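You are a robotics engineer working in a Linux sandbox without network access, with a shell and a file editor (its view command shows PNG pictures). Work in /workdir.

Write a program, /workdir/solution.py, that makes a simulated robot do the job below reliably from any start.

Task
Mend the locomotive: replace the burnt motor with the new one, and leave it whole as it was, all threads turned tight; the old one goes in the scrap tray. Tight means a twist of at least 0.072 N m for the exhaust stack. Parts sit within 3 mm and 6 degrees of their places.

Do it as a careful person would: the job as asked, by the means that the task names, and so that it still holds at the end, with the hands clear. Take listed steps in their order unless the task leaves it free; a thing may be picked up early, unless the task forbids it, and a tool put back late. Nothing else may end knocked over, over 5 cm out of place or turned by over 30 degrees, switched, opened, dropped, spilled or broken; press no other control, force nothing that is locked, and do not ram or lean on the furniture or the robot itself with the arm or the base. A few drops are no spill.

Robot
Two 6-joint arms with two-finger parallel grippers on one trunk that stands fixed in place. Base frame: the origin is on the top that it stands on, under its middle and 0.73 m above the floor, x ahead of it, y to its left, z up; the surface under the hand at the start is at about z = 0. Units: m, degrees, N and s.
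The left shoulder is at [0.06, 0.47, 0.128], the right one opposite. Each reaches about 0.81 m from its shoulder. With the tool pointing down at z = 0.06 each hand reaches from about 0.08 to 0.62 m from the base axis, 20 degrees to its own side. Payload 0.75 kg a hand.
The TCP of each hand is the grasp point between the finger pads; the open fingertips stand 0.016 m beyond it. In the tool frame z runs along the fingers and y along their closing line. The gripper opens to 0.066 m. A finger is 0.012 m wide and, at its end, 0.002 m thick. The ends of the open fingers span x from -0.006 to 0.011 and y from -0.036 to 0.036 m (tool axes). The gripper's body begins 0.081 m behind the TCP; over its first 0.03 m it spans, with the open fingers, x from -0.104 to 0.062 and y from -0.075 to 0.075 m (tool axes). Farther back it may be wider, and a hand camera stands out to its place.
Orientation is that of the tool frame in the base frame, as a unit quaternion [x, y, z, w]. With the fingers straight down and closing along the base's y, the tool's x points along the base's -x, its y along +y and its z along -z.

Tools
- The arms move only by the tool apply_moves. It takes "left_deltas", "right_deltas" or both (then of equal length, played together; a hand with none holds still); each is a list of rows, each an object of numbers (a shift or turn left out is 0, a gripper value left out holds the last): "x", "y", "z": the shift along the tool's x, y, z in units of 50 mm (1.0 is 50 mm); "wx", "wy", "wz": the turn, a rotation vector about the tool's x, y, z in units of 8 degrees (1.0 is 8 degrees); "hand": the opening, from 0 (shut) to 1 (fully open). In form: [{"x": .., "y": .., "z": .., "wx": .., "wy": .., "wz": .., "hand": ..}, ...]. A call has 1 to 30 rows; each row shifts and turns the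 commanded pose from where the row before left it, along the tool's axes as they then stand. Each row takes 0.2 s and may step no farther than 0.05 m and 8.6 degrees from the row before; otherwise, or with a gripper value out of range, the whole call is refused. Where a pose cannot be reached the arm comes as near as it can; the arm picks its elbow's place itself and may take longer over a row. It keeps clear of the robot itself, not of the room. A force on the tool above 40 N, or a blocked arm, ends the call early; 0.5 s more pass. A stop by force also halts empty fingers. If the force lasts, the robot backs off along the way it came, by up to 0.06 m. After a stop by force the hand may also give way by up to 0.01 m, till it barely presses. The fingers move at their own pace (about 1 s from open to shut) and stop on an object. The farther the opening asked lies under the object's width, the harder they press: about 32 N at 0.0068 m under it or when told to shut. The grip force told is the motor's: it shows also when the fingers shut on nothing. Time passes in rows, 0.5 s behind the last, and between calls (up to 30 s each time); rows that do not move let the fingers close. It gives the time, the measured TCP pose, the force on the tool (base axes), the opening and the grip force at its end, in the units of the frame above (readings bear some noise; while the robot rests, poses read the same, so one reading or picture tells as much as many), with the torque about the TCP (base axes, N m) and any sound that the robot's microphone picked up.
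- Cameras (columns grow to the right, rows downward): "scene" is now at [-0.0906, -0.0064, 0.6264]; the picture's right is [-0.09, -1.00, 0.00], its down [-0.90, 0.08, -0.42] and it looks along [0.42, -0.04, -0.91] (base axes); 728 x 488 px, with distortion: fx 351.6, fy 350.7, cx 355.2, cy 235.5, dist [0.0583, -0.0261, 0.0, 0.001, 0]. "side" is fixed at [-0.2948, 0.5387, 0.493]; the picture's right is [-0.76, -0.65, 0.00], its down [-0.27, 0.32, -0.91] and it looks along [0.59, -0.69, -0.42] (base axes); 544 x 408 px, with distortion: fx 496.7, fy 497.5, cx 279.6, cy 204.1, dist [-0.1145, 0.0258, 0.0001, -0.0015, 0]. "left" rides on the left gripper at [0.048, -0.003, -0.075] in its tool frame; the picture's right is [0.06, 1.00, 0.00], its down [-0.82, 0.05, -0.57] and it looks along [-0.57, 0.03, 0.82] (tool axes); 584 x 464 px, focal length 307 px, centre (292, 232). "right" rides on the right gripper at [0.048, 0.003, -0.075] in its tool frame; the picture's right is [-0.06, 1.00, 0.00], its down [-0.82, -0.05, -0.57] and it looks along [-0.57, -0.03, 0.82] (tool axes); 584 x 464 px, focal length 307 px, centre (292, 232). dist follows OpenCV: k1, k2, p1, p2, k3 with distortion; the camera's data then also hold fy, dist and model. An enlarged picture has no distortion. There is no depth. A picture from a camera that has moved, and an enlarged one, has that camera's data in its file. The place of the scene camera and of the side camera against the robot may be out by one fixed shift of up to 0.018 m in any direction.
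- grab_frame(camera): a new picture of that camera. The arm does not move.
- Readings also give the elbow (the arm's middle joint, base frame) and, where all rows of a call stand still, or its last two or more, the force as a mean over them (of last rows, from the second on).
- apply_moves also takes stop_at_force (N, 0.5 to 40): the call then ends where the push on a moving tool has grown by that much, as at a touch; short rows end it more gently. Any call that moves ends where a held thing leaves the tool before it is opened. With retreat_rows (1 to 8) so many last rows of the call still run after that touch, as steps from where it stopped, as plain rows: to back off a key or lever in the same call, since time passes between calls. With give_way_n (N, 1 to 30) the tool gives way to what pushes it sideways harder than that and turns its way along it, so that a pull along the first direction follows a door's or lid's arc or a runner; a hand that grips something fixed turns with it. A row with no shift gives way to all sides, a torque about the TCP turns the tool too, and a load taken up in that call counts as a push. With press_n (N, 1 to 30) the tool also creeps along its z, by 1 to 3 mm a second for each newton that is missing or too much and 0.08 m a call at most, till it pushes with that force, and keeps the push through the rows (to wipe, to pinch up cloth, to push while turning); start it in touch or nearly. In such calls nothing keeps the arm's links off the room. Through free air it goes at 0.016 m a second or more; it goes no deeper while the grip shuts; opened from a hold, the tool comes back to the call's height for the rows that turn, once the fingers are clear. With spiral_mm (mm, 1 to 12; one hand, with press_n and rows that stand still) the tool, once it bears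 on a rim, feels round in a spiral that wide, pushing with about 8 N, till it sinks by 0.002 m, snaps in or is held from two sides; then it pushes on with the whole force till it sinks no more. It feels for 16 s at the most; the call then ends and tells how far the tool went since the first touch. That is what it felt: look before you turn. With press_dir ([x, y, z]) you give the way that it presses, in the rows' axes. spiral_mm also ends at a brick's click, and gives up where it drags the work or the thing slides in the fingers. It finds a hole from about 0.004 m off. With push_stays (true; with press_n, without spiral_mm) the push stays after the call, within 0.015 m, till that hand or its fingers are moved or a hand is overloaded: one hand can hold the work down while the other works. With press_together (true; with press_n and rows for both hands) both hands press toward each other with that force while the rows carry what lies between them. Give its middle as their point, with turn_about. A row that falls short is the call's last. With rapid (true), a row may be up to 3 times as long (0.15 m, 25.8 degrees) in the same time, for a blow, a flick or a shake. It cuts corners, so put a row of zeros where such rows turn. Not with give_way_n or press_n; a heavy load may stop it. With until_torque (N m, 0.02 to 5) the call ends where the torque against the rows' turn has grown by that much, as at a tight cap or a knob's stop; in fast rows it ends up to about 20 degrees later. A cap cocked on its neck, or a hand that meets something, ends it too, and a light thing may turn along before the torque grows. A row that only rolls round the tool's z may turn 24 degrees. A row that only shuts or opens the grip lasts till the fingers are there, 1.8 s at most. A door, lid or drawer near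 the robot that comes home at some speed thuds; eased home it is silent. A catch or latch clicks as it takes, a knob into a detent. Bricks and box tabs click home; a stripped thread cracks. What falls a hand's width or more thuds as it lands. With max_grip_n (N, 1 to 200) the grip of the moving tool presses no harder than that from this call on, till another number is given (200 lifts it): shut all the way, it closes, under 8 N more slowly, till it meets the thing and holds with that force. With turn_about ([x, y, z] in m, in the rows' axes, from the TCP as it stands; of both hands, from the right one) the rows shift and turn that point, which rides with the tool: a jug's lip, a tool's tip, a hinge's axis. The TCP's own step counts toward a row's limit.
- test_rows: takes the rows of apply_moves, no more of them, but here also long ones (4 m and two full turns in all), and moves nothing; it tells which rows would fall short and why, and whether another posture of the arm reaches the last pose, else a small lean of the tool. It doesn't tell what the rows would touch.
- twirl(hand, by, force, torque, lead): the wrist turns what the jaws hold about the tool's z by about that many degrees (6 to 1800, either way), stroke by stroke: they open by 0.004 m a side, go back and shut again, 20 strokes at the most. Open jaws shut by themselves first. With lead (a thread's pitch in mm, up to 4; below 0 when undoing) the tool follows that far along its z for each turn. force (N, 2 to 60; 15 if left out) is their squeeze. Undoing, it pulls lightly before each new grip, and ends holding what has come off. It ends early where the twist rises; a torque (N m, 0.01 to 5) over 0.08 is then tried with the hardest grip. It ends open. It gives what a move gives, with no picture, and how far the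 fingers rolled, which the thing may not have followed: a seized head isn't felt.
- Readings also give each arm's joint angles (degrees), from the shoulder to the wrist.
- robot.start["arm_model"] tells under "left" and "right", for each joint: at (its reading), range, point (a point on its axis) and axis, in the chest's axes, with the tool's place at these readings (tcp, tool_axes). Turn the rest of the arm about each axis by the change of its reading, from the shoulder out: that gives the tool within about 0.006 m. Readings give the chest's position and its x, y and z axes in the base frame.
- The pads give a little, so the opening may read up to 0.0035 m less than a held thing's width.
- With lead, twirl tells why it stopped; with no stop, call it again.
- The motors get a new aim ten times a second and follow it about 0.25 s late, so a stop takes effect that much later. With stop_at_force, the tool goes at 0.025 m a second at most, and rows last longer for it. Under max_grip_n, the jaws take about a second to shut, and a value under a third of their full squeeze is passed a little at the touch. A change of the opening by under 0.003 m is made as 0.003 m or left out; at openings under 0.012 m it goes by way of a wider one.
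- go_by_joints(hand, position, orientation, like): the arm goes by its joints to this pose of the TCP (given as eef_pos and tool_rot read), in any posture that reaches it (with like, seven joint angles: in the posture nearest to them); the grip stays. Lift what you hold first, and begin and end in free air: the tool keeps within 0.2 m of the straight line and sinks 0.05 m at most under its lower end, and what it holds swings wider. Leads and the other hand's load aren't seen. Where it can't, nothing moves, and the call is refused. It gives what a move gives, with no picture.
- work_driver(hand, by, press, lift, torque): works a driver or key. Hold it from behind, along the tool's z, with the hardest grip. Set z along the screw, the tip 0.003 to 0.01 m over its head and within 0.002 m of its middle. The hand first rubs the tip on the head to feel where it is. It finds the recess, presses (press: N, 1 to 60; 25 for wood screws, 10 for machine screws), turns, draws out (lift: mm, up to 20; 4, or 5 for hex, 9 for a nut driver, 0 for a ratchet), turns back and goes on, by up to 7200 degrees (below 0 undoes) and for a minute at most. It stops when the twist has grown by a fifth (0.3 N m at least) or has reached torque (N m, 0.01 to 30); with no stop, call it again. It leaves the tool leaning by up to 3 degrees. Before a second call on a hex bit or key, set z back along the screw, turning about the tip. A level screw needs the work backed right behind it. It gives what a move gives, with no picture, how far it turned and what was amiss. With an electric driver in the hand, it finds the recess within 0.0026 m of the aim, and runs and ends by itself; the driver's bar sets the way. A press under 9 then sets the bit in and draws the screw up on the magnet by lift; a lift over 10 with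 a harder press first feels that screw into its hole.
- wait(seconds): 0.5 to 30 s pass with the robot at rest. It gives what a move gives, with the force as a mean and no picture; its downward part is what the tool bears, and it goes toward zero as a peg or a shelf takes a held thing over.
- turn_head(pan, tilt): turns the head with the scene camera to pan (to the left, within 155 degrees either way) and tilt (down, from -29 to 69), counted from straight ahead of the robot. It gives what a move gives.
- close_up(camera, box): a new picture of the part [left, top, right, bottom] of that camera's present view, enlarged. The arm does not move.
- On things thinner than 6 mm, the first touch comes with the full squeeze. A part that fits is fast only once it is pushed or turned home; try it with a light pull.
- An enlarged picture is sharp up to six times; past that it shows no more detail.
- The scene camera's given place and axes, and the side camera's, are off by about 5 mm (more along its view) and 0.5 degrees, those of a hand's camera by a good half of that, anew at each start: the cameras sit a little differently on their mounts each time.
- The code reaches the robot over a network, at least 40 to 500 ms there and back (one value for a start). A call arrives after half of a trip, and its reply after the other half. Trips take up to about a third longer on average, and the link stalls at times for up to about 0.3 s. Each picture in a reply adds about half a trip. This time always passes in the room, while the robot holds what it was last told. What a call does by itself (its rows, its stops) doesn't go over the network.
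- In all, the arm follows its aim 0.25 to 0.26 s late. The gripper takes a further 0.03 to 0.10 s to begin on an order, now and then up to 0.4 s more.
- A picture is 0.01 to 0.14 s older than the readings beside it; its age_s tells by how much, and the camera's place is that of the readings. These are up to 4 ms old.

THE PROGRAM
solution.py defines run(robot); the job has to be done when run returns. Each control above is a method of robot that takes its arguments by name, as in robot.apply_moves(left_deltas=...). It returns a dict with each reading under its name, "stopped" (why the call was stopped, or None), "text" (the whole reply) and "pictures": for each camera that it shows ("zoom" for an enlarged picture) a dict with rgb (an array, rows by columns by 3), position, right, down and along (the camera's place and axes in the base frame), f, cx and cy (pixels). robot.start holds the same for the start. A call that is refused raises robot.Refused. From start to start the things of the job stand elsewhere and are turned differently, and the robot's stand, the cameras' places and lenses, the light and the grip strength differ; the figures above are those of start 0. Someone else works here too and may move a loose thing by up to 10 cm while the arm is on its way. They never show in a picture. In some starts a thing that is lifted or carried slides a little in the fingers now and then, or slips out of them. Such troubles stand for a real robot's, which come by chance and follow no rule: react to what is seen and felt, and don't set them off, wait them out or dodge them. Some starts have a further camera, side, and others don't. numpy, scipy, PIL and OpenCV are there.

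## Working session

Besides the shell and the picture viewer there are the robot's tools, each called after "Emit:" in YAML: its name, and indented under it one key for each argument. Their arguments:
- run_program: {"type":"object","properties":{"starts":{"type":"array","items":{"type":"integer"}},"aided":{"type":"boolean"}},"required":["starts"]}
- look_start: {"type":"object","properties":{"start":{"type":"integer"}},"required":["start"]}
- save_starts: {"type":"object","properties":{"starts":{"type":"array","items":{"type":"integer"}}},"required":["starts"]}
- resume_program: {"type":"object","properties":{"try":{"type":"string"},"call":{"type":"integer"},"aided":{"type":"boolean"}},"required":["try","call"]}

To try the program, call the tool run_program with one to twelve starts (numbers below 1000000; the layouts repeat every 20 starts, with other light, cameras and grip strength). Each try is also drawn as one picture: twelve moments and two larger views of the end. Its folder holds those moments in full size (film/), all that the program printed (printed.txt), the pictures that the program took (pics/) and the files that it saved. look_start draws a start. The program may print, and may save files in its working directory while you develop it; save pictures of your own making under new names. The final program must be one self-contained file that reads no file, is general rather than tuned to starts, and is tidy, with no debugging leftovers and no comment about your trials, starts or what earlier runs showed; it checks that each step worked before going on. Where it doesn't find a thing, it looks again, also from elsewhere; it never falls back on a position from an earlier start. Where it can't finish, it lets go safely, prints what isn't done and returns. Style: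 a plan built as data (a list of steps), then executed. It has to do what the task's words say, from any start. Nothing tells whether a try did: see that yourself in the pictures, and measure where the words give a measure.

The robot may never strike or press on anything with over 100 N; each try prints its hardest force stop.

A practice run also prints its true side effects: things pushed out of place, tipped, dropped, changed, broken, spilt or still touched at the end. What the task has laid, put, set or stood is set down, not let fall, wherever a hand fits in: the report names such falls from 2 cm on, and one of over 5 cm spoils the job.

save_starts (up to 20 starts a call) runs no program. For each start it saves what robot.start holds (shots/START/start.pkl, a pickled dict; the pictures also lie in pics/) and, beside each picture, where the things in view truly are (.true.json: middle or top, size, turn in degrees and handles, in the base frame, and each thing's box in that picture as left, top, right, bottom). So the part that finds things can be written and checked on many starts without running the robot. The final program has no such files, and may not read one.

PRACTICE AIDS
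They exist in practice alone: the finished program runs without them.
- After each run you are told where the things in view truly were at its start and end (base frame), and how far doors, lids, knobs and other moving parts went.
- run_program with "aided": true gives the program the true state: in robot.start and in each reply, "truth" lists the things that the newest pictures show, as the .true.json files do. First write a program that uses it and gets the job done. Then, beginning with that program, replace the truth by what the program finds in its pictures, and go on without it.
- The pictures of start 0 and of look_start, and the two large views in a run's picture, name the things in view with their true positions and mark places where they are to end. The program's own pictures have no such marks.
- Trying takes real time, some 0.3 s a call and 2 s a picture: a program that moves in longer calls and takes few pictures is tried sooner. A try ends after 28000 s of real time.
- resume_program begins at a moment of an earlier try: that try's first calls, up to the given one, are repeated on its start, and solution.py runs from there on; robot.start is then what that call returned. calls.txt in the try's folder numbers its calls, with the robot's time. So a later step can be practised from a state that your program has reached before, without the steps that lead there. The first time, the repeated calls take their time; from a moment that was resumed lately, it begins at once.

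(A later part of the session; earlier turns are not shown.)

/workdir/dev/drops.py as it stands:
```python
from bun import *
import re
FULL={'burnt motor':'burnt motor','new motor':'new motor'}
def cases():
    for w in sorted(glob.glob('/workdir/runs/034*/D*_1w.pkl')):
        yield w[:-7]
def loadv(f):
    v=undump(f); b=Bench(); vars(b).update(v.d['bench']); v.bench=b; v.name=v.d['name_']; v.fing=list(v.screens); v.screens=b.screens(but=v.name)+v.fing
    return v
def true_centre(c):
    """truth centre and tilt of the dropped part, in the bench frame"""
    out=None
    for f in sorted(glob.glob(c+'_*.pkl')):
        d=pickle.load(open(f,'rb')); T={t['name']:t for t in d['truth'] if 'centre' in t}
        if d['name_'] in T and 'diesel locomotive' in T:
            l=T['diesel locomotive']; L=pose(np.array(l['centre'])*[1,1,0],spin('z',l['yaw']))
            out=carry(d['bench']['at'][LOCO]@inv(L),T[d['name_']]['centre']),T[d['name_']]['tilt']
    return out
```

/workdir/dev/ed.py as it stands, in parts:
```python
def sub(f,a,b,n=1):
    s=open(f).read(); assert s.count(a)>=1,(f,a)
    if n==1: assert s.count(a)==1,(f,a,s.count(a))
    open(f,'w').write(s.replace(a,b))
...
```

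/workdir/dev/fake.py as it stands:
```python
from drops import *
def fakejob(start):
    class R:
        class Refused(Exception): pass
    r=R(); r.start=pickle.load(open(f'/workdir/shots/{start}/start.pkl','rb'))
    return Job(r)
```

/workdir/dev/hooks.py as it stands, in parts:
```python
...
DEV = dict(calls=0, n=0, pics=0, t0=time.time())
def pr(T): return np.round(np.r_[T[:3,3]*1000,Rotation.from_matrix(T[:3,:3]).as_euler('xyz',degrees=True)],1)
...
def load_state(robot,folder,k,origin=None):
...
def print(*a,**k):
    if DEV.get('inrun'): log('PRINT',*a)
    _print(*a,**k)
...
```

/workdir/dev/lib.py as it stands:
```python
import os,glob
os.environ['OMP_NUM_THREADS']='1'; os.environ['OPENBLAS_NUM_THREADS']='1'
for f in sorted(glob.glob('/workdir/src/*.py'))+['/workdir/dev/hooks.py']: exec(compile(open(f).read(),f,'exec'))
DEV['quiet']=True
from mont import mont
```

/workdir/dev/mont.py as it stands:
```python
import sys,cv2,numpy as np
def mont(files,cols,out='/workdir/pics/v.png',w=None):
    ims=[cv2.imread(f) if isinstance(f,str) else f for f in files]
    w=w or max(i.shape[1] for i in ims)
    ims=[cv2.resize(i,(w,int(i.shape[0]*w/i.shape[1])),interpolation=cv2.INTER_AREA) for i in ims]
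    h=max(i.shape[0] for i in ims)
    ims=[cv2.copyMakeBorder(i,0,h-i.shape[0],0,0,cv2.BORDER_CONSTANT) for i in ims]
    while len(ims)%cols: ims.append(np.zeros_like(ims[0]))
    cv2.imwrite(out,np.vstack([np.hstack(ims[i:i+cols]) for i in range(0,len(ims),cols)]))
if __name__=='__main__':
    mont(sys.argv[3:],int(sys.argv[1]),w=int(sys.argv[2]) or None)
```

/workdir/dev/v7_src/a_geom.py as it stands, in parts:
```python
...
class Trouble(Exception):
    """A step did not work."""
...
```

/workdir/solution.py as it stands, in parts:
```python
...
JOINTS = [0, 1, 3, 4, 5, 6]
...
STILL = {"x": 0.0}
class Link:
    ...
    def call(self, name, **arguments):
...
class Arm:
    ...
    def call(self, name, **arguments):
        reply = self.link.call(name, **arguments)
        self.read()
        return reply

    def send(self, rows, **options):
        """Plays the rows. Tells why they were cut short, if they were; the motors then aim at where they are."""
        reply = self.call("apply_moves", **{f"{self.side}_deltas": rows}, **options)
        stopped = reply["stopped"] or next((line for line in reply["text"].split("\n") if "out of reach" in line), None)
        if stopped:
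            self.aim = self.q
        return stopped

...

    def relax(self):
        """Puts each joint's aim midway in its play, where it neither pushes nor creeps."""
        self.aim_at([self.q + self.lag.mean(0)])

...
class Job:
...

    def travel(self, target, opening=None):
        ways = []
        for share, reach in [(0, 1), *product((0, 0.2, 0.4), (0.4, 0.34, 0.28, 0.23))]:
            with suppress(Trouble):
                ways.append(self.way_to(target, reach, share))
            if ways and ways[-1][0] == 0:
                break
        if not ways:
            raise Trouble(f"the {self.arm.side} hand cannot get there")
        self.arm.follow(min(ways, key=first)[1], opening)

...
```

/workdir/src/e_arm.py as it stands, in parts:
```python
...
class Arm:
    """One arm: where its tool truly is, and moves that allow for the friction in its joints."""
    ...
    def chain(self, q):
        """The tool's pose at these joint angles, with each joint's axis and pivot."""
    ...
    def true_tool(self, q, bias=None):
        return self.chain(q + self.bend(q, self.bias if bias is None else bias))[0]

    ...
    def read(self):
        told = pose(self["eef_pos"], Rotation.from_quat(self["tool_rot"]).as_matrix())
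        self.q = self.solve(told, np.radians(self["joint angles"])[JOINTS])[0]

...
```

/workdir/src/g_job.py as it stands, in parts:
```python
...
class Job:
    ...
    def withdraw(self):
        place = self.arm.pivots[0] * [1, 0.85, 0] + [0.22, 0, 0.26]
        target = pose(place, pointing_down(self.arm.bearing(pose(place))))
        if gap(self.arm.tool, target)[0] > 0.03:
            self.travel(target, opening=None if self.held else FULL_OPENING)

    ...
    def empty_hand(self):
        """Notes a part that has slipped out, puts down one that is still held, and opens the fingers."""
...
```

```bash
cd /workdir; cat dev/hooks.py | head -150; cat dev/rp62.py
```

```text
# ---- development hooks
import pickle, os, time, traceback, copy
np.set_printoptions(precision=2, suppress=True, linewidth=170)
DEV = dict(calls=0, n=0, pics=0, t0=time.time())
def pr(T): return np.round(np.r_[T[:3,3]*1000,Rotation.from_matrix(T[:3,:3]).as_euler('xyz',degrees=True)],1)
_print=print
def log(*a):
    if DEV.get('stdout'): _print(*a)
    else:
        with open('log.txt','a') as f: _print(f"[{DEV['calls']}]",*a,file=f)
_call=Link.call
def watch(things):
    for t in things:
        if 'centre' in t:
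            was=DEV.setdefault('seen',{}).get(t['name']); DEV['seen'][t['name']]=t
            if was and t['name'] in('diesel locomotive','scrap tray','motor rest','locomotive leaflet') and (norm(np.subtract(was['centre'],t['centre']))>0.003 or abs(wrap(was['yaw']-t['yaw']))>2): log('MOVED',t['name'],was['centre'],was['yaw'],'->',t['centre'],t['yaw'],t['tilt'])
def _call2(self,name,**k):
    DEV['calls']+=1
    r=_call(self,name,**k)
    if name in('grab_frame','close_up'): DEV['pics']+=1
    if r.get('truth'): DEV['truth']=r['truth']; watch(r['truth'])
    if r.get('stopped'): log('STOPPED',name,r['stopped'])
    job=DEV.get('job')
    if job and 'left_eef_pos' in r:
        a=job.arm; sd=a.side; rows=k.get(sd+'_deltas',[])
        with open('trace.txt','a') as f: _print(DEV['calls'],name[:5],len(rows),sd[0],r['time_s'],(np.array(r[sd+'_eef_pos'])*1000).round(1),'F',r[sd+'_ft_force'],'T',r[sd+'_torque'],'w',r[sd+'_gripper_width'],r[sd+'_grip_force'],'q',np.array(r[sd+'_joint angles'])[JOINTS],'aim',np.degrees(a.aim).round(1),job.held or '',tstr(job.held) if job.held else '',file=f)
    extra=[l for l in r['text'].split('\n') if not l.startswith(('left_','right_','time_s','chest','head pan','left joints','right joints','taken','mean force')) and 'times; it has' not in l and l.strip()]
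    if extra: log('TEXT',name,extra)
    return r
Link.call=_call2
def truth(name):
    for t in DEV.get('truth',[]):
        if t['name'].endswith(name) and 'centre' in t: return t
def tstr(name):
    t=truth(name)
    return '' if t is None else f"T{np.round(np.array(t['centre'])*1000).astype(int)}y{t['yaw']:.0f}t{t['tilt']}"
def overlay(v,items,z=1.5):
    im=cv2.resize(v.rgb[:,:,::-1],None,fx=z,fy=z,interpolation=cv2.INTER_CUBIC)
    for k,(m,T) in enumerate(items):
        P,_=v.outline(m,T,2.0); uv=(v.project(carry(T,P))+0.5)*z-0.5
        col=[(255,0,255),(255,255,0),(0,255,0),(0,0,255)][k%4]
        for a in np.round(uv).astype(int): im[a[1],a[0]]=col
    return im
def dump(v,name,**k):
    pickle.dump(dict(jpg=cv2.imencode('.jpg',v.rgb,[1,98,cv2.IMWRITE_JPEG_SAMPLING_FACTOR,cv2.IMWRITE_JPEG_SAMPLING_FACTOR_444])[1],f=v.f,centre=v.centre,camera=v.camera,screens2=[((s.solids,s.lines),T,m) for s,T,m in v.screens],**k),open(name+'.pkl','wb'))
def mkshape(d):
    s=Shape.__new__(Shape); s.__dict__.update(d); return s
def undump(f):
    d=pickle.load(open(f,'rb')); rgb=d['rgb'] if 'rgb' in d else cv2.imdecode(d['jpg'],1)
    v=View(dict(rgb=rgb,f=d['f'],cx=d['centre'][0]+0.5,cy=d['centre'][1]+0.5),d['camera'])
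    v.screens=[(mkshape(s),T,m) for s,T,m in d['screens']] if 'screens' in d else [(Shape(*s),T,m) for s,T,m in d['screens2']]; v.d=d
    return v
def sname(shape):
    return next((k for k,s in SHAPES.items() if s is shape),LOCO if shape.solids else 'fingers')
def logged(kind):
    f0=getattr(View,kind)
    def f(self,shape,guess,unsure,*a,**k):
        q=DEV.get('quiet'); DEV['quiet']=True; t=time.process_time()
        try: r=f0(self,shape,guess,unsure,*a,**k)
        finally: DEV['quiet']=q
        if not q:
            DEV['n']+=1; name=f"L{DEV['n']:03d}"; d=pr(inv(guess)@r.pose) if kind=='locate' else pr(r.pose); nm=sname(shape)
            log(f"   {name} {kind[0]} {nm.split()[-1][:7]} s={r.score:.2f} c={r.colour:.2f} v={r.length:.1f} {'' if convincing(r) else 'BAD '}d={d} {tstr(nm)}")
            dump(self,name,shape=(shape.solids,shape.lines),guess=guess,unsure=unsure,fit=tuple(r),name_=nm,truth=DEV.get('truth'))
        return r
    setattr(View,kind,f)
logged('locate'); logged('sweep')
def show(a,tag=''):
    log(tag,'t',a.link.reading['time_s'],pr(a.tool@pose(turn=np.diag([-1.,1,-1]))),'F',a['ft_force'],'Tq',a['torque'],'w',a.width,a['grip_force'],'q6',a['joint angles'][6])
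def around(cls,name,after=None,before=None):
    f0=getattr(cls,name)
    def f(self,*a,**k):
        n=DEV['calls']
        if before: before(self,*a,**k)
        r=f0(self,*a,**k)
        if after: after(self,r,DEV['calls']-n,*a,**k)
        return r
    setattr(cls,name,f)
around(Arm,'settle',lambda s,r,n,T,*a:log('   settle',n,pr(inv(T)@s.tool)))
around(Arm,'shut',lambda s,r,n,*a:log('   shut',s.width,s['grip_force']))
around(Arm,'calibrate',lambda s,r,n,*a:log('   calib',round(r[1],2),pr(r[0]),np.degrees(s.bias).round(1),pr(s.mount)))
_bear=Arm.bear_down
def _bear2(self,*a,**k):
    r=_bear(self,*a,**k)
    DEV.setdefault('trace',[]).append(f"{self.tool[2,3]*1000:.1f}/{r[1]:.0f}")
    return r
Arm.bear_down=_bear2
for _n in ('lower','press'):
    around(Arm,_n,lambda s,r,n,*a,_n=_n:log('   '+_n,r,' '.join(DEV.pop('trace',[]))))
_follow=Arm.follow
def _follow2(self,path,*a,**k):
    r=_follow(self,path,*a,**k)
    if DEV.get('fol'): log('      follow want',np.degrees(path[-1]-path[0]),'short',np.degrees(path[-1]-self.q),'lag',np.degrees(self.lag[:,:3]).ravel())
    return r
Arm.follow=_follow2
for _n in ('find','search','hunt','reach_for','lift','offer','confirm','release','recover','park'):
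    around(Job,_n,None,lambda s,*a,_n=_n,**k:log(' ',_n,s.arm.side,*[x for x in a if isinstance(x,str)]))
def dn(T): return (-T[2,:3]).round(2)
def after_choose(s,r,n,name,rather):
    arm,lie,grip=r
    if grip is None: return log('  choose',name,arm.side,'NO GRIP')
    log('  choose',name,arm.side,'w',round(grip.width*1000),'pt',(carry(grip.pose,PADS[:3,3])*1000).round(),'tool down',dn(lie@grip.pose),'part down',dn(lie),'rest',dn(best_rest(name,grip)[2]),'usual' if grip is PARTS[name].grip else '')
around(Job,'choose',after_choose)
_study=Job.study
def _study2(self,name,lead):
    DEV['quiet']=True; DEV['views']=[]; t=time.process_time()
    try: r=_study(self,name,lead)
    finally: DEV['quiet']=False
    DEV['st']=DEV.get('st',0)+1
    log(f"  H{DEV['st']:02d} study {name} lead",pr(lead)[:3],f'score {r[0]:.2f} mid',(carry(r[1],SHAPES[name].middle)*1000).round(),'down',dn(r[1]),tstr(name),f'{time.process_time()-t:.0f}s')
    for k,v in enumerate(DEV['views']): dump(v,f"H{DEV['st']:02d}_{k}",shape=(SHAPES[name].solids,SHAPES[name].lines),guess=lead,unsure=FAIR,fit=(r[1],r[0],0,0),name_=name,truth=DEV.get('truth'),bench=copy.deepcopy(vars(self.bench)))
    return r
Job.study=_study2
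_views=Job.views_of
def _views2(self,name,T,height,radius):
    for v in _views(self,name,T,height,radius):
        DEV.setdefault('views',[]).append(v)
        if radius>0.3:
            DEV['ov']=DEV.get('ov',0)+1; dump(v,f"O{DEV['ov']:02d}",shape=(SHAPES[name].solids,SHAPES[name].lines),guess=T,unsure=FAIR,fit=(T,0,0,0),name_=name,truth=DEV.get('truth'),bench=copy.deepcopy(vars(self.bench))); log(f"  O{DEV['ov']:02d}",tstr(name))
        yield v
Job.views_of=_views2
around(Job,'spots',lambda s,r,n,*a:log('  spots',*[pr(T)[:3].round() for T in r]))
around(Job,'free_spot',lambda s,r,n,*a:log('  spot',pr(r)))
def after_recover(s,r,n):
    if DEV.get('truth') is not None and not s.held and 0:
        s.link.picture('scene'); log('   TRUTH',*[f"{k.split()[-1]}{tstr(k)}" for k in list(PARTS)+[LOCO]])
around(Job,'recover',after_recover)
def save_state(job,k):
    arms=[{n:v for n,v in vars(a).items() if n!='link'} for a in job.arms]
    rest={n:v for n,v in vars(job).items() if n not in('link','arms','arm','bench')}
    pickle.dump(dict(calls=DEV['calls'],arms=arms,arm=job.arms.index(job.arm),bench=vars(job.bench),rest=rest,start={k:v for k,v in job.link.robot.start.items()} if k==0 else None),open(f'S{k}.pkl','wb'))
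def load_state(robot,folder,k,origin=None):
    st=pickle.load(open(f'/workdir/runs/{origin or folder}/S0.pkl','rb'))['start']; d=pickle.load(open(f'/workdir/runs/{folder}/S{k}.pkl','rb'))
    class R:
        start=st; Refused=robot.Refused
        def __getattr__(s,n): return getattr(robot,n)
    job=Job(R()); job.link.reading=robot.start; save_state(job,0)
    for a,v in zip(job.arms,d['arms']): vars(a).update(v)
    job.arm=job.arms[d['arm']]; vars(job.bench).update(d['bench']); vars(job).update(d['rest']); DEV['calls']=d['calls']
    job.arm.call('wait',seconds=0.5)
    return job
def print(*a,**k):
    if DEV.get('inrun'): log('PRINT',*a)
    _print(*a,**k)
around(Arm,'roll',lambda s,r,n,to,**k:log('   roll',round(to),r,'q6',s['joint angles'][6],'Tq',s['torque'][2],'Fz',s['ft_force'][2],(s.tool[:3,3]*1000).round(1),tstr(STACK)))
around(Job,'over_seat',lambda s,r,n:log('   over_seat',round(r*1000,1),pr(inv(s.bench.seat(s.held))@s.arm.tool@s.in_hand)))
around(Job,'well_held',lambda s,r,n:r or log('   NOT well held',pr(s.in_hand@PARTS[s.held].grip.pose)))
def run(robot):
from lib import *
def offline(folder,k):
    st=pickle.load(open(f'/workdir/runs/{folder}/S0.pkl','rb'))['start']; d=pickle.load(open(f'/workdir/runs/{folder}/S{k}.pkl','rb'))
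    class R:
        start=st
        class Refused(Exception): pass
    job=Job(R())
    for a,v in zip(job.arms,d['arms']): vars(a).update(v)
    job.arm=job.arms[d['arm']]; vars(job.bench).update(d['bench']); vars(job).update(d['rest'])
    return job
if __name__=='__main__':
    job=offline('046_start62',7); a=job.arm
    a.q=np.radians([86.2,55.1,35.9,3,90.7,-98.9]); job.link.reading=dict(job.link.reading); job.link.reading['right_gripper_width']=0.027
    job.held=NEW_MOTOR; job.in_hand=inv(PARTS[NEW_MOTOR].grip.pose); job.width=0.028; job.bench.take(NEW_MOTOR)
    print({k:pr(T) for k,T in job.bench.at.items()}); print(job.bench.paper[::6,:2].round(2).T)
    T=pose([0.35,-0.44,0],spin('z',-30))@inv(job.in_hand); T=shifted(T,z=0.009)
    print(pr(a.tool))
    for share,reach in [(0, 1), *product((0, 0.2, 0.4), (0.4, 0.34, 0.28, 0.23))]:
        try: c,path=job.way_to(T,reach,share)
        except Trouble as t: print(reach,t); continue
        b=job.bulk()
        print(share,reach,round(c*1000,1),len(path))
        print('   tall',np.array([clearance(job.bench.tall(),a.true_tool(q),b) for q in path]).__mul__(1000).round().astype(int).tolist())
```

Emit:
save_starts:
  starts: [80,93,99,87]

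```text
shots/80: start.pkl, pics/000_scene.true.json, pics/000_right.true.json, pics/000_left.true.json, pics/000_side.true.json
shots/93: start.pkl, pics/000_scene.true.json, pics/000_right.true.json, pics/000_left.true.json, pics/000_side.true.json
shots/99: start.pkl, pics/000_scene.true.json, pics/000_right.true.json, pics/000_left.true.json, pics/000_side.true.json
shots/87: start.pkl, pics/000_scene.true.json, pics/000_right.true.json, pics/000_left.true.json, pics/000_side.true.json
```

```bash
cd /workdir/dev; cat > s80.py <<'E'
from fake import *
from lib import *
import sys
for k in (80,15,3):
    job=fakejob(k); job.arm=a=job.arms[1]
    print('start',k,np.degrees(a.q),pr(a.tool))
    def follow(path,opening=None,learn=True):
        for q in path: print('   ',np.degrees(q).round(1),pr(a.true_tool(q)))
        Arm.follow(a,path,opening,learn)
    def aim_at(aims,**k):
        print('aims')
        for q in aims[:8]: print('   ',np.degrees(q).round(1),pr(a.chain(q)[0]))
        raise Trouble('x')
    a.follow=follow; a.aim_at=aim_at
    try: job.withdraw()
    except Trouble as t: print(t)
E
head -3 fake.py; python s80.py 2>&1 | head -120
```

```text
from drops import *
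def fakejob(start):
    class R:
start 80 [ 63.52  47.32  11.22  -0.08 121.69  63.32] [290.4   8.2 244.5 179.8  -0.  179.9]
    [ 63.5  47.3  11.2  -0.1 121.7  63.3] [290.4   8.2 244.5 179.8  -0.  179.9]
    [ 60.7  33.8  36.5  -0.1 109.9  59.4] [304.4  35.8 245.4 179.8  -0.  178.8]
    [ 57.8  27.7  46.9  -0.1 105.7  55.4] [316.2  63.6 246.4 179.8  -0.  177.7]
    [ 54.9  22.6  54.8  -0.1 102.7  51.5] [325.9  91.5 247.4 179.8  -0.  176.6]
    [ 52.1  18.2  61.5  -0.1 100.5  47.5] [333.5 119.2 248.4 179.8  -0.  175.5]
    [49.2 14.1 67.4 -0.1 98.7 43.5] [339.  146.8 249.3 179.9  -0.  174.4]
    [46.4 10.3 72.6 -0.  97.3 39.6] [342.5 174.  250.3 179.9  -0.  173.3]
    [43.5  6.6 77.4 -0.  96.2 35.6] [343.9 200.7 251.3 179.9  -0.1 172.2]
    [40.7  3.  81.7 -0.  95.4 31.7] [343.5 226.8 252.2 179.9  -0.1 171.1]
    [37.8 -0.5 85.8 -0.  94.8 27.7] [341.2 252.1 253.2 179.9  -0.1 169.9]
    [34.9 -3.9 89.6 -0.  94.4 23.7] [337.1 276.6 254.2 179.9  -0.  168.8]
    [32.1 -7.3 93.1 -0.  94.3 19.8] [331.3 300.1 255.1 179.9  -0.  167.7]
    [ 29.2 -10.6  96.4  -0.   94.3  15.8] [323.9 322.5 256.1 180.   -0.  166.6]
    [ 26.4 -13.9  99.5  -0.   94.5  11.8] [314.9 343.8 257.1 180.   -0.  165.5]
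    [ 23.5 -17.2 102.4  -0.   95.    7.9] [304.6 363.7 258.1 180.   -0.  164.4]
    [ 20.6 -20.6 105.   -0.   95.6   3.9] [292.9 382.3 259.  180.   -0.  163.3]
    [ 17.8 -23.9 107.5  -0.   96.4  -0. ] [280.  399.5 260.  180.    0.  162.2]
aims
    [ 63.3  46.2  11.6  -0.1 121.4  63.1] [ 291.3   10.4  252.8 -179.3    0.5  179.9]
    [ 60.5  32.7  36.8  -0.1 109.6  59.2] [ 305.    38.3  253.3 -179.3    0.5  178.8]
    [ 57.6  26.6  47.2  -0.1 105.4  55.2] [ 316.6   66.2  253.9 -179.3    0.6  177.7]
    [ 54.7  21.5  55.2   0.2 102.4  51.2] [ 325.4   93.7  254.5 -179.2    0.5  176.5]
    [ 51.9  17.1  61.9   0.2 100.2  47.3] [ 332.8  121.5  255.1 -179.2    0.5  175.4]
    [49.  13.  67.7  0.2 98.4 43.3] [ 338.1  149.   255.7 -179.3    0.6  174.3]
    [46.2  9.2 72.9  0.2 97.  39.4] [ 341.3  176.1  256.3 -179.3    0.6  173.2]
    [43.3  5.5 77.7  0.2 95.9 35.4] [ 342.6  202.8  256.9 -179.3    0.7  172.1]
x
start 15 [ 55.53  46.58  13.21   0.11 120.96  55.42] [351.5  44.9 242.2 179.4  -0.5 179.9]
    [ 55.5  46.6  13.2   0.1 121.   55.4] [351.5  44.9 242.2 179.4  -0.5 179.9]
    [ 52.8  33.   38.3   0.1 109.4  51.4] [358.9  75.3 243.5 179.5  -0.5 178.6]
    [ 50.1  26.3  49.4   0.1 104.9  47.5] [364.2 105.4 244.7 179.6  -0.5 177.4]
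    [ 47.4  20.8  57.9   0.1 101.9  43.5] [367.3 135.1 246.  179.6  -0.4 176.1]
    [44.7 16.  65.   0.1 99.6 39.5] [368.3 164.3 247.3 179.7  -0.4 174.9]
    [42.  11.5 71.2  0.1 97.8 35.6] [367.3 192.7 248.6 179.8  -0.4 173.6]
    [39.3  7.2 76.8  0.1 96.5 31.6] [364.3 220.4 249.8 179.8  -0.4 172.3]
    [36.6  3.1 81.8  0.1 95.5 27.7] [359.4 247.1 251.1 179.9  -0.3 171.1]
    [33.9 -0.9 86.4  0.  94.8 23.7] [352.7 272.8 252.4 179.9  -0.3 169.8]
    [31.2 -4.8 90.6  0.  94.4 19.7] [344.3 297.4 253.6 179.9  -0.2 168.5]
    [28.6 -8.6 94.6  0.  94.3 15.8] [334.3 320.7 254.9 180.   -0.2 167.3]
    [ 25.9 -12.4  98.2   0.   94.4  11.8] [322.7 342.6 256.2 180.   -0.2 166. ]
    [ 23.2 -16.3 101.6   0.   94.8   7.9] [309.7 363.1 257.5 180.   -0.1 164.8]
    [ 20.5 -20.1 104.6   0.   95.5   3.9] [ 295.5  382.1  258.7 -180.    -0.1  163.5]
    [ 17.8 -23.9 107.5   0.   96.4  -0. ] [280.  399.5 260.  180.    0.  162.2]
aims
    [ 55.3  45.5  13.6   0.1 120.7  55.2] [ 352.1   47.2  250.5 -179.7    0.1  179.9]
    [ 52.6  31.9  38.6  -0.1 109.1  51.2] [ 359.8   78.3  251.2 -179.8    0.4  178.7]
    [ 49.9  25.2  49.8  -0.1 104.6  47.3] [ 364.7  108.5  252.1 -179.8    0.4  177.4]
    [ 47.2  19.7  58.2  -0.1 101.6  43.3] [ 367.5  138.3  252.9 -179.8    0.5  176.1]
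    [44.5 14.9 65.3 -0.1 99.3 39.3] [ 368.3  167.4  253.8 -179.8    0.5  174.9]
    [41.8 10.4 71.6 -0.2 97.5 35.4] [ 367.   195.9  254.7 -179.8    0.6  173.6]
    [39.1  6.1 77.1 -0.2 96.2 31.4] [ 363.8  223.5  255.5 -179.8    0.6  172.3]
    [36.4  2.  82.1 -0.2 95.2 27.4] [ 358.7  250.2  256.4 -179.9    0.7  171.1]
x
start 3 [ 55.6   46.33  13.97  -0.01 120.81  55.43] [351.   45.3 241.1 179.1  -0.6 179.9]
    [ 55.6  46.3  14.   -0.  120.8  55.4] [351.   45.3 241.1 179.1  -0.6 179.9]
    [ 52.9  33.1  38.4  -0.  109.5  51.5] [358.5  75.6 242.5 179.2  -0.6 178.6]
    [ 50.2  26.4  49.5  -0.  105.1  47.5] [363.7 105.7 243.8 179.3  -0.6 177.4]
    [ 47.5  20.9  58.   -0.  102.   43.5] [366.9 135.4 245.2 179.4  -0.6 176.1]
    [44.8 16.  65.1 -0.  99.7 39.6] [367.9 164.5 246.5 179.5  -0.6 174.8]
    [42.1 11.5 71.3 -0.  97.9 35.6] [366.9 192.9 247.9 179.6  -0.5 173.6]
    [39.4  7.3 76.8 -0.  96.6 31.7] [363.9 220.6 249.2 179.7  -0.5 172.3]
    [36.7  3.2 81.9 -0.  95.6 27.7] [359.1 247.3 250.6 179.7  -0.5 171.1]
    [34.  -0.8 86.5 -0.  94.9 23.7] [352.5 272.9 251.9 179.8  -0.4 169.8]
    [31.3 -4.8 90.7 -0.  94.5 19.8] [344.1 297.5 253.3 179.9  -0.4 168.5]
    [28.6 -8.6 94.6 -0.  94.3 15.8] [334.1 320.7 254.6 179.9  -0.3 167.3]
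    [ 25.9 -12.5  98.3  -0.   94.5  11.8] [322.6 342.7 256.  179.9  -0.2 166. ]
    [ 23.2 -16.3 101.6  -0.   94.9   7.9] [309.7 363.2 257.3 180.   -0.1 164.8]
    [ 20.5 -20.1 104.7  -0.   95.5   3.9] [295.4 382.1 258.7 180.   -0.1 163.5]
    [ 17.8 -23.9 107.5  -0.   96.4  -0. ] [280.  399.5 260.  180.    0.  162.2]
aims
    [ 55.4  45.2  14.3  -0.  120.5  55.2] [351.6  47.5 249.4 179.9   0.  179.9]
    [ 52.7  32.   38.8  -0.  109.2  51.2] [ 358.7   78.2  250.2 -180.     0.1  178.6]
    [ 50.   25.3  49.9  -0.  104.8  47.3] [ 363.7  108.3  251.1 -179.9    0.1  177.3]
    [ 47.3  19.8  58.3  -0.  101.7  43.3] [ 366.6  138.   252.1 -179.9    0.2  176.1]
    [44.6 14.9 65.4 -0.  99.4 39.4] [ 367.4  167.1  253.  -179.8    0.2  174.8]
    [41.9 10.4 71.6 -0.  97.6 35.4] [ 366.2  195.5  253.9 -179.8    0.3  173.6]
    [39.2  6.2 77.2 -0.  96.3 31.4] [ 363.   223.1  254.9 -179.8    0.4  172.3]
    [36.5  2.1 82.2 -0.  95.3 27.5] [ 357.9  249.7  255.9 -179.8    0.5  171. ]
x
```

```bash
cd /workdir/dev; cat ed.py mk.sh; sed -n 150,200p hooks.py; cp -r ../src v8_src; python - <<'E'
from ed import *
sub(E,'''    def relax(self):''','''    def bend_elbow(self):
        """Takes an arm that is all but straight up and in by its joints, as rows may lock it there."""
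        q, like = self.q + [0, -0.45, 0.5, 0, -0.05, 0], np.zeros(7)
        T, like[JOINTS] = self.chain(q)[0], np.degrees(q)
        reply = self.call("go_by_joints", hand=self.side, position=T[:3, 3].tolist(),
                          orientation=Rotation.from_matrix(T[:3, :3]).as_quat().tolist(), like=like.tolist())
        self.aim = self.q if reply["stopped"] else q

    def relax(self):''')
sub(G,'''    def travel(self, target, opening=None):
        ways = []
''','''    def travel(self, target, opening=None):
        if self.arm.q[2] < 0.3:
            self.arm.bend_elbow()
        ways = []
''')
E
cat > t80.py <<'E'

def run(robot):
    DEV['inrun']=True
    job=Job(robot); DEV['job']=job
    a=job.arms[1]; job.arm=a
    def sh(t): print(t,a['joint angles'],a['eef_pos'],np.degrees(a.aim).round(1),a.link.reading['time_s'])
    sh('start')
    stuck=robot.start['left_joint angles'][3]<11
    if stuck:
        be=Arm.bend_elbow; Arm.bend_elbow=lambda s:None
        try: job.withdraw()
        except Trouble as t: print(t)
        sh('after plain')
        Arm.bend_elbow=be
    a.bend_elbow(); sh('bent'); print(a.link.reading['text'])
    a.call('wait',seconds=1); sh('wait')
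    a.send([STILL]); sh('still')
    job.withdraw(); sh('withdrawn')
E
cd ..; dev/mk.sh dev/t80.py; tail -5 solution.py
```

```text
def sub(f,a,b,n=1):
    s=open(f).read(); assert s.count(a)>=1,(f,a)
    if n==1: assert s.count(a)==1,(f,a,s.count(a))
    open(f,'w').write(s.replace(a,b))
def between(f,a,b,new):
    s=open(f).read(); assert s.count(a)==1,(f,a,s.count(a)); i=s.index(a); j=s.index(b,i) if b else len(s)
    open(f,'w').write(s[:i]+new+s[j:])
A,B,C,D,E,F,G=['/workdir/src/'+n for n in 'a_geom.py b_shape.py c_vision.py d_things.py e_arm.py f_bench.py g_job.py'.split()]
#!/bin/bash
cd /workdir; cat src/*.py dev/hooks.py "$@" > solution.py; python3 -m py_compile solution.py
def run(robot):
    DEV['inrun']=True
    first=DEV.get('resume',(0,0))[1]
    job=load_state(robot,*DEV['resume']) if first else Job(robot)
    DEV['job']=job
    try:
        for k,entry in enumerate(PLAN):
            if k<first: continue
            save_state(job,k); log('=== STEP',k,entry[0],'sim',job.link.reading['time_s'],'real',round(time.time()-DEV['t0']),'pics',DEV['pics'])
            if not attempt(job,*entry):
                print('GAVE UP at',entry[0]); break
            if k==DEV.get('last'): save_state(job,k+1); break
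        else: print('DONE')
    except Exception:
        log(traceback.format_exc()); print(traceback.format_exc()[-200:])
    log('END sim',job.link.reading['time_s'],'real',round(time.time()-DEV['t0']),'pics',DEV['pics'])
_way=Job.way_to
def _way2(self,target,reach,share):
    r=_way(self,target,reach,share)
    DEV.setdefault('ways',[]).append((r[0],reach,share,r[1]))
    return r
Job.way_to=_way2
_travel=Job.travel
def _travel2(self,*a,**k):
    DEV['ways']=[]; b=self.bulk()
    try: return _travel(self,*a,**k)
    finally:
        if len(DEV['ways'])>1:
            c,reach,share,path=min(DEV['ways'],key=first)
            room=[round(1000*clearance(self.bench.tall(),self.arm.true_tool(q),b)) for q in path]
            log('   WAYS',len(DEV['ways']),round(c*1000),reach,share,'room',room[0],min(room),room[-1])
Job.travel=_travel2
        Arm.bend_elbow=be
    a.bend_elbow(); sh('bent'); print(a.link.reading['text'])
    a.call('wait',seconds=1); sh('wait')
    a.send([STILL]); sh('still')
    job.withdraw(); sh('withdrawn')
```

Emit:
run_program:
  starts: [80,15]
  aided: true

```text
start 80: the program ran to its end; ended at 13 s after 5 calls; force stops 0; side effects: none; picture: runs/049_start80/film.png
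truly, at the start (base frame, m): diesel locomotive middle [0.217, -0.034, 0.056], turned -66.0 degrees; new motor middle [0.206, 0.227, 0.017], turned -90.0 degrees; engine bonnet middle [0.228, -0.058, 0.065], turned -66.0 degrees; exhaust stack middle [0.245, -0.096, 0.11], turned -66.0 degrees; scrap tray top [0.258, -0.271, 0.004], turned -107.0 degrees; locomotive leaflet middle [0.469, -0.071, 0.133], turned -86.0 degrees; motor rest middle [0.206, 0.22, 0.005], turned -90.0 degrees; scrap tray middle [0.258, -0.271, 0.013], turned -107.0 degrees
truly, at the end (base frame, m): diesel locomotive middle [0.217, -0.034, 0.056], turned -66.0 degrees; new motor middle [0.206, 0.227, 0.017], turned -90.0 degrees; engine bonnet middle [0.228, -0.058, 0.065], turned -66.0 degrees; exhaust stack middle [0.245, -0.096, 0.11], turned -66.0 degrees; scrap tray top [0.258, -0.271, 0.004], turned -107.0 degrees; motor rest middle [0.206, 0.22, 0.005], turned -90.0 degrees; scrap tray middle [0.258, -0.271, 0.013], turned -107.0 degrees; locomotive leaflet middle [0.469, -0.071, 0.133], turned -86.0 degrees
start [63.5, 47.7, 0.0, 10.4, 0.0, 122.1, 63.4] [0.2904, 0.0082, 0.2445] [ 63.5  47.3  11.2  -0.1 121.7  63.3] 0.0
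after plain [16.6, -24.5, 0.0, 108.0, 1.2, 96.2, -1.1] [0.2783, 0.4007, 0.2597] [ 17.8 -23.9 107.5  -0.   96.4  -0. ] 4.9
bent [16.8, -49.5, 0.0, 136.4, 1.2, 93.6, -0.8] [0.1625, 0.4348, 0.1845] [ 16.5 -50.2 136.7   1.2  93.3  -1.1] 6.6
time_s: 6.6
left_eef_pos: [0.1625, 0.4348, 0.1845]
left_tool_rot: [0.153, 0.988, -0.01, -0.006]
left_ft_force: [4.1, -2.0, 3.9]
left_torque: [0.07, 0.17, 0.01]
left_gripper_width: 0.0661
left_grip_force: 0.1
left_joint angles: [16.8, -49.5, 0.0, 136.4, 1.2, 93.6, -0.8]
left_elbow: [-0.1211, 0.525, 0.3681]
right_eef_pos: [0.3954, -0.4206, 0.2787]
right_tool_rot: [-0.001, 1.0, 0.0, -0.005]
right_ft_force: [0.6, 0.8, 0.8]
right_torque: [-0.02, 0.17, 0.01]
right_gripper_width: 0.0661
right_grip_force: 0.0
right_joint angles: [8.3, -2.8, 0.0, 83.6, 0.1, 99.8, 8.2]
right_elbow: [0.104, -0.4639, 0.431]
chest position: [0.0001, 0.0, 0.1279]
chest axes: [[1.0, 0.0, 0.0], [0.0, 1.0, 0.0], [0.0, 0.0, 1.0]]
head pan, tilt: [-19.7, 66.9]
wait [16.8, -49.7, 0.0, 136.7, 1.2, 93.6, -0.8] [0.1618, 0.435, 0.1834] [ 16.5 -50.2 136.7   1.2  93.3  -1.1] 8.6
still [16.8, -49.7, 0.0, 136.8, 1.2, 93.5, -0.8] [0.1617, 0.435, 0.1832] [ 16.5 -50.2 136.7   1.2  93.3  -1.1] 9.9
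withdrawn [18.0, -23.0, 0.0, 108.1, -0.4, 96.6, 0.0] [0.2796, 0.4, 0.2533] [ 17.9 -23.6 107.3  -0.1  96.5   0.1] 12.9

start 15: the program ran to its end; ended at 9 s after 4 calls; force stops 0; side effects: none; picture: runs/049_start15/film.png
truly, at the start (base frame, m): diesel locomotive middle [0.292, -0.056, 0.056], turned -72.0 degrees; new motor middle [0.306, 0.227, 0.017], turned -90.0 degrees; engine bonnet middle [0.3, -0.08, 0.065], turned -72.0 degrees; exhaust stack middle [0.313, -0.12, 0.11], turned -72.0 degrees; scrap tray top [0.284, -0.304, 0.004], turned -81.0 degrees; scrap tray middle [0.284, -0.304, 0.013], turned -81.0 degrees; locomotive leaflet middle [0.563, -0.082, 0.133], turned -108.0 degrees; motor rest middle [0.306, 0.22, 0.005], turned -90.0 degrees
truly, at the end (base frame, m): diesel locomotive middle [0.292, -0.056, 0.056], turned -72.0 degrees; new motor middle [0.306, 0.227, 0.017], turned -90.0 degrees; engine bonnet middle [0.3, -0.08, 0.065], turned -72.0 degrees; exhaust stack middle [0.313, -0.12, 0.11], turned -72.0 degrees; scrap tray top [0.284, -0.304, 0.004], turned -81.0 degrees; scrap tray middle [0.284, -0.304, 0.013], turned -81.0 degrees; motor rest middle [0.306, 0.22, 0.005], turned -90.0 degrees; locomotive leaflet middle [0.563, -0.082, 0.133], turned -108.0 degrees
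start [55.6, 47.2, 0.0, 12.0, 0.0, 121.6, 55.4] [0.3515, 0.0449, 0.2422] [ 55.5  46.6  13.2   0.1 121.   55.4] 0.0
bent [55.5, 23.4, 0.0, 41.4, 0.0, 118.4, 55.4] [0.3055, 0.1119, 0.3077] [ 55.5  20.8  41.9   0.1 118.1  55.4] 1.5
time_s: 1.5
left_eef_pos: [0.3055, 0.1119, 0.3077]
left_tool_rot: [0.001, 1.0, 0.024, -0.016]
left_ft_force: [10.4, -14.9, 10.5]
left_torque: [0.15, 0.16, 0.01]
left_gripper_width: 0.066
left_grip_force: 0.0
left_joint angles: [55.5, 23.4, 0.0, 41.4, 0.0, 118.4, 55.4]
left_elbow: [0.1581, 0.3271, 0.3801]
right_eef_pos: [0.3787, -0.3296, 0.2453]
right_tool_rot: [-0.001, 1.0, -0.003, -0.004]
right_ft_force: [0.9, 0.7, 1.0]
right_torque: [0.02, 0.06, 0.03]
right_gripper_width: 0.066
right_grip_force: 0.0
right_joint angles: [23.8, -1.7, 0.0, 88.8, -0.1, 93.6, 23.7]
right_elbow: [0.1061, -0.4492, 0.4301]
chest position: [0.0, 0.0001, 0.128]
chest axes: [[1.0, 0.0, 0.0], [0.0, 1.0, 0.0], [0.0, 0.0, 1.0]]
head pan, tilt: [-8.7, 63.4]
wait [55.5, 23.4, 0.0, 41.6, 0.0, 118.4, 55.4] [0.3053, 0.1121, 0.3073] [ 55.5  20.8  41.9   0.1 118.1  55.4] 3.4
still [55.6, 23.3, 0.0, 41.7, 0.0, 118.4, 55.4] [0.3052, 0.1122, 0.3074] [ 55.5  20.8  41.9   0.1 118.1  55.4] 4.6
withdrawn [17.8, -23.8, 0.0, 108.1, 0.1, 96.1, 0.1] [0.2795, 0.3995, 0.2565] [ 17.8 -23.9 107.5   0.   96.4  -0. ] 9.3
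```

```bash
cd /workdir/dev; cat > t80.py <<'E'

def run(robot):
    DEV['inrun']=True
    job=load_state(robot,'047_start80',0); DEV['job']=job
    a=job.arms[1]; job.arm=a; a.read(); a.aim=a.q
    def sh(t): print(t,a['joint angles'],a['eef_pos'],np.degrees(a.aim).round(1),a.link.reading['time_s'])
    sh('start')
    job.empty_hand(); sh('emptied')
    job.withdraw(); sh('withdrawn')
E
cd ..; dev/mk.sh dev/t80.py
```

```text
(no output)
```

Emit:
resume_program:
  try: "047_start80"
  call: 1
  aided: true

```text
start 80: the program ran to its end; ended at 17 s after 6 calls; force stops 0; side effects: none; picture: runs/050_start80/film.png
truly, at the start (base frame, m): diesel locomotive middle [0.217, -0.034, 0.056], turned -66.0 degrees; new motor middle [0.206, 0.227, 0.017], turned -90.0 degrees; engine bonnet middle [0.228, -0.058, 0.065], turned -66.0 degrees; exhaust stack middle [0.245, -0.096, 0.11], turned -66.0 degrees; scrap tray top [0.258, -0.271, 0.004], turned -107.0 degrees; locomotive leaflet middle [0.469, -0.071, 0.133], turned -86.0 degrees; motor rest middle [0.206, 0.22, 0.005], turned -90.0 degrees; scrap tray middle [0.258, -0.271, 0.013], turned -107.0 degrees
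truly, at the end (base frame, m): diesel locomotive middle [0.217, -0.034, 0.056], turned -66.0 degrees; new motor middle [0.206, 0.227, 0.017], turned -90.0 degrees; engine bonnet middle [0.228, -0.058, 0.065], turned -66.0 degrees; exhaust stack middle [0.245, -0.096, 0.11], turned -66.0 degrees; scrap tray top [0.258, -0.271, 0.004], turned -107.0 degrees; motor rest middle [0.206, 0.22, 0.005], turned -90.0 degrees; scrap tray middle [0.258, -0.271, 0.013], turned -107.0 degrees; locomotive leaflet middle [0.469, -0.071, 0.133], turned -86.0 degrees
start [33.7, 46.1, 0.0, 1.1, 2.2, 127.1, 23.1] [0.4705, 0.1888, 0.2984] [ 33.7  46.    1.3   2.2 127.   23.1] 6.9
emptied [33.7, 46.1, 0.0, 1.2, 2.3, 127.0, 23.1] [0.4706, 0.1888, 0.2981] [ 33.7  45.8   1.7   2.3 126.8  23.1] 11.4
withdrawn [17.3, -24.1, 0.0, 108.2, 0.1, 96.2, -0.4] [0.2787, 0.4016, 0.2569] [ 17.8 -23.9 107.5  -0.   96.4  -0. ] 16.7
```

```bash
cd /workdir; grep -n -E "STEP|PRINT|STOPPED|MOVED|INJ|DROP|choose|study|recover|spot |WAYS" runs/047_start93/log.txt | cut -c1-230 | head -120
```

```text
1:[0] === STEP 0 find the things sim 0.0 real 0 pics 0
11:[5] === STEP 1 put the new motor within reach sim 8.8 real 95 pics 3
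12:[5]   choose new motor left w 28 pt [ 2. -0. 14.] tool down [0. 0. 1.] part down [ 0. -0. -1.] rest [-0. -0. -1.] usual
13:[5]   choose new motor left w 28 pt [ 2. -0. 14.] tool down [0. 0. 1.] part down [ 0. -0. -1.] rest [-0. -0. -1.] usual
27:[18]   choose new motor left w 28 pt [ 2. -0. 14.] tool down [ 0.01 -0.01  1.  ] part down [ 0.01  0.01 -1.  ] rest [-0. -0. -1.] usual
36:[25]   spot [170.  -5.   0.   0.   0. -90.]
39:[36] === STEP 2 unscrew the exhaust stack sim 104.5 real 218 pics 12
40:[36] WILL DROP after 107
92:[97]   spot [ 320. -185.    0.    0.    0.   30.]
93:[99] INJECTED exhaust stack [ 380.9 -157.3  116.3    0.3   -0.2   21.1] w 0.0
94:[99] PRINT Trying to unscrew the exhaust stack: the right hand was stopped: the held thing left the tool.
95:[99]   recover right
101:[112]   H01 study exhaust stack lead [ 380.7 -157.6    0. ] score 0.00 mid [ 399. -133.   23.] down [-0.19 -0.45  0.87] T[ 245 -230   10]y-74t90 23s
106:[126]   H02 study exhaust stack lead [ 416.2 -173.2    0. ] score 0.00 mid [ 432. -166.   19.] down [ 0.56  0.76 -0.34] T[ 245 -230   10]y-74t90 22s
107:[133]   H03 study exhaust stack lead [353.4 -64.4  78.7] score 0.83 mid [360. -51.  96.] down [0.76 0.65 0.06] T[ 245 -230   10]y-74t90 39s
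108:[133]   choose exhaust stack right w 19 pt [0. 0. 6.] tool down [ 0.36 -0.33  0.87] part down [ 0.94 -0.33  0.06] rest [ 1. -0. -0.] 
111:[136] MOVED diesel locomotive [0.404, -0.095, 0.056] -56.0 -> [0.402, -0.095, 0.056] -60.0 0
112:[140] MOVED diesel locomotive [0.401, -0.095, 0.056] -61.0 -> [0.399, -0.094, 0.058] -61.0 2
113:[144] MOVED diesel locomotive [0.398, -0.094, 0.058] -61.0 -> [0.399, -0.096, 0.056] -64.0 0
114:[144] STOPPED apply_moves stopped in row 6 (right hand): the force on the tool passed its limit at 40 N (the readings are from after the stop); the commanded pose is now the measured one
116:[144] PRINT Trying to unscrew the exhaust stack: the right hand was stopped: stopped in row 6 (right hand): the force on the tool passed its limit at 40 N (the readings are from after the stop); the commanded pose is now the m
117:[144]   recover right
127:[151] PRINT Trying to unscrew the exhaust stack: the right hand did not get where it was sent.
128:[151]   recover right
139:[159] PRINT Trying to unscrew the exhaust stack: the right hand did not get where it was sent.
140:[159]   recover right
153:[171]   H04 study exhaust stack lead [346.  -59.8  97.6] score 0.67 mid [371. -48.  97.] down [ 1.   -0.03  0.03] T[ 245 -230   10]y-74t90 42s
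154:[171]   choose exhaust stack right w 19 pt [0. 0. 6.] tool down [ 0.23 -0.53  0.82] part down [ 0.85 -0.53  0.03] rest [ 1. -0. -0.] 
158:[174] MOVED diesel locomotive [0.4, -0.098, 0.056] -62.0 -> [0.396, -0.097, 0.056] -68.0 0
167:[182] STOPPED apply_moves stopped in row 6 (right hand): the force on the tool passed its limit at 40 N (the readings are from after the stop); the commanded pose is now the measured one
169:[182] PRINT Trying to unscrew the exhaust stack: the right hand was stopped: stopped in row 6 (right hand): the force on the tool passed its limit at 40 N (the readings are from after the stop); the commanded pose is now the m
170:[182]   recover right
183:[194]   H05 study exhaust stack lead [353.9 -51.6  98.3] score 0.68 mid [367. -44.  98.] down [ 0.84 -0.53  0.03] T[ 245 -230   10]y-74t90 39s
184:[194]   choose exhaust stack right w 19 pt [0. 0. 6.] tool down [-0.26  0.3   0.92] part down [ 0.95 -0.3   0.03] rest [ 1. -0. -0.] 
189:[198] MOVED diesel locomotive [0.395, -0.097, 0.056] -69.0 -> [0.383, -0.096, 0.056] -85.0 0
191:[199] MOVED diesel locomotive [0.383, -0.096, 0.056] -85.0 -> [0.381, -0.096, 0.056] -88.0 0
200:[207] STOPPED apply_moves stopped in row 5 (right hand): the force on the tool passed its limit at 40 N (the readings are from after the stop); the commanded pose is now the measured one
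202:[207] PRINT Trying to unscrew the exhaust stack: the right hand was stopped: stopped in row 5 (right hand): the force on the tool passed its limit at 40 N (the readings are from after the stop); the commanded pose is now the m
203:[207]   recover right
213:[214] PRINT Trying to unscrew the exhaust stack: the right hand did not get where it was sent.
214:[214]   recover right
229:[228]   H06 study exhaust stack lead [347.8 -39.9 100.1] score 0.70 mid [360. -42. 102.] down [-0.22 -0.98 -0.01] T[ 245 -230   10]y-74t90 41s
230:[228]   choose exhaust stack right w 19 pt [0. 0. 6.] tool down [ 0.35 -0.3   0.89] part down [-0.95 -0.3  -0.01] rest [-1. -0. -0.] 
244:[241] STOPPED apply_moves stopped in row 7 (right hand): the force on the tool passed its limit at 40 N (the readings are from after the stop); the commanded pose is now the measured one
246:[241] PRINT Trying to unscrew the exhaust stack: the right hand was stopped: stopped in row 7 (right hand): the force on the tool passed its limit at 40 N (the readings are from after the stop); the commanded pose is now the m
247:[241] PRINT GAVE UP at unscrew the exhaust stack
```

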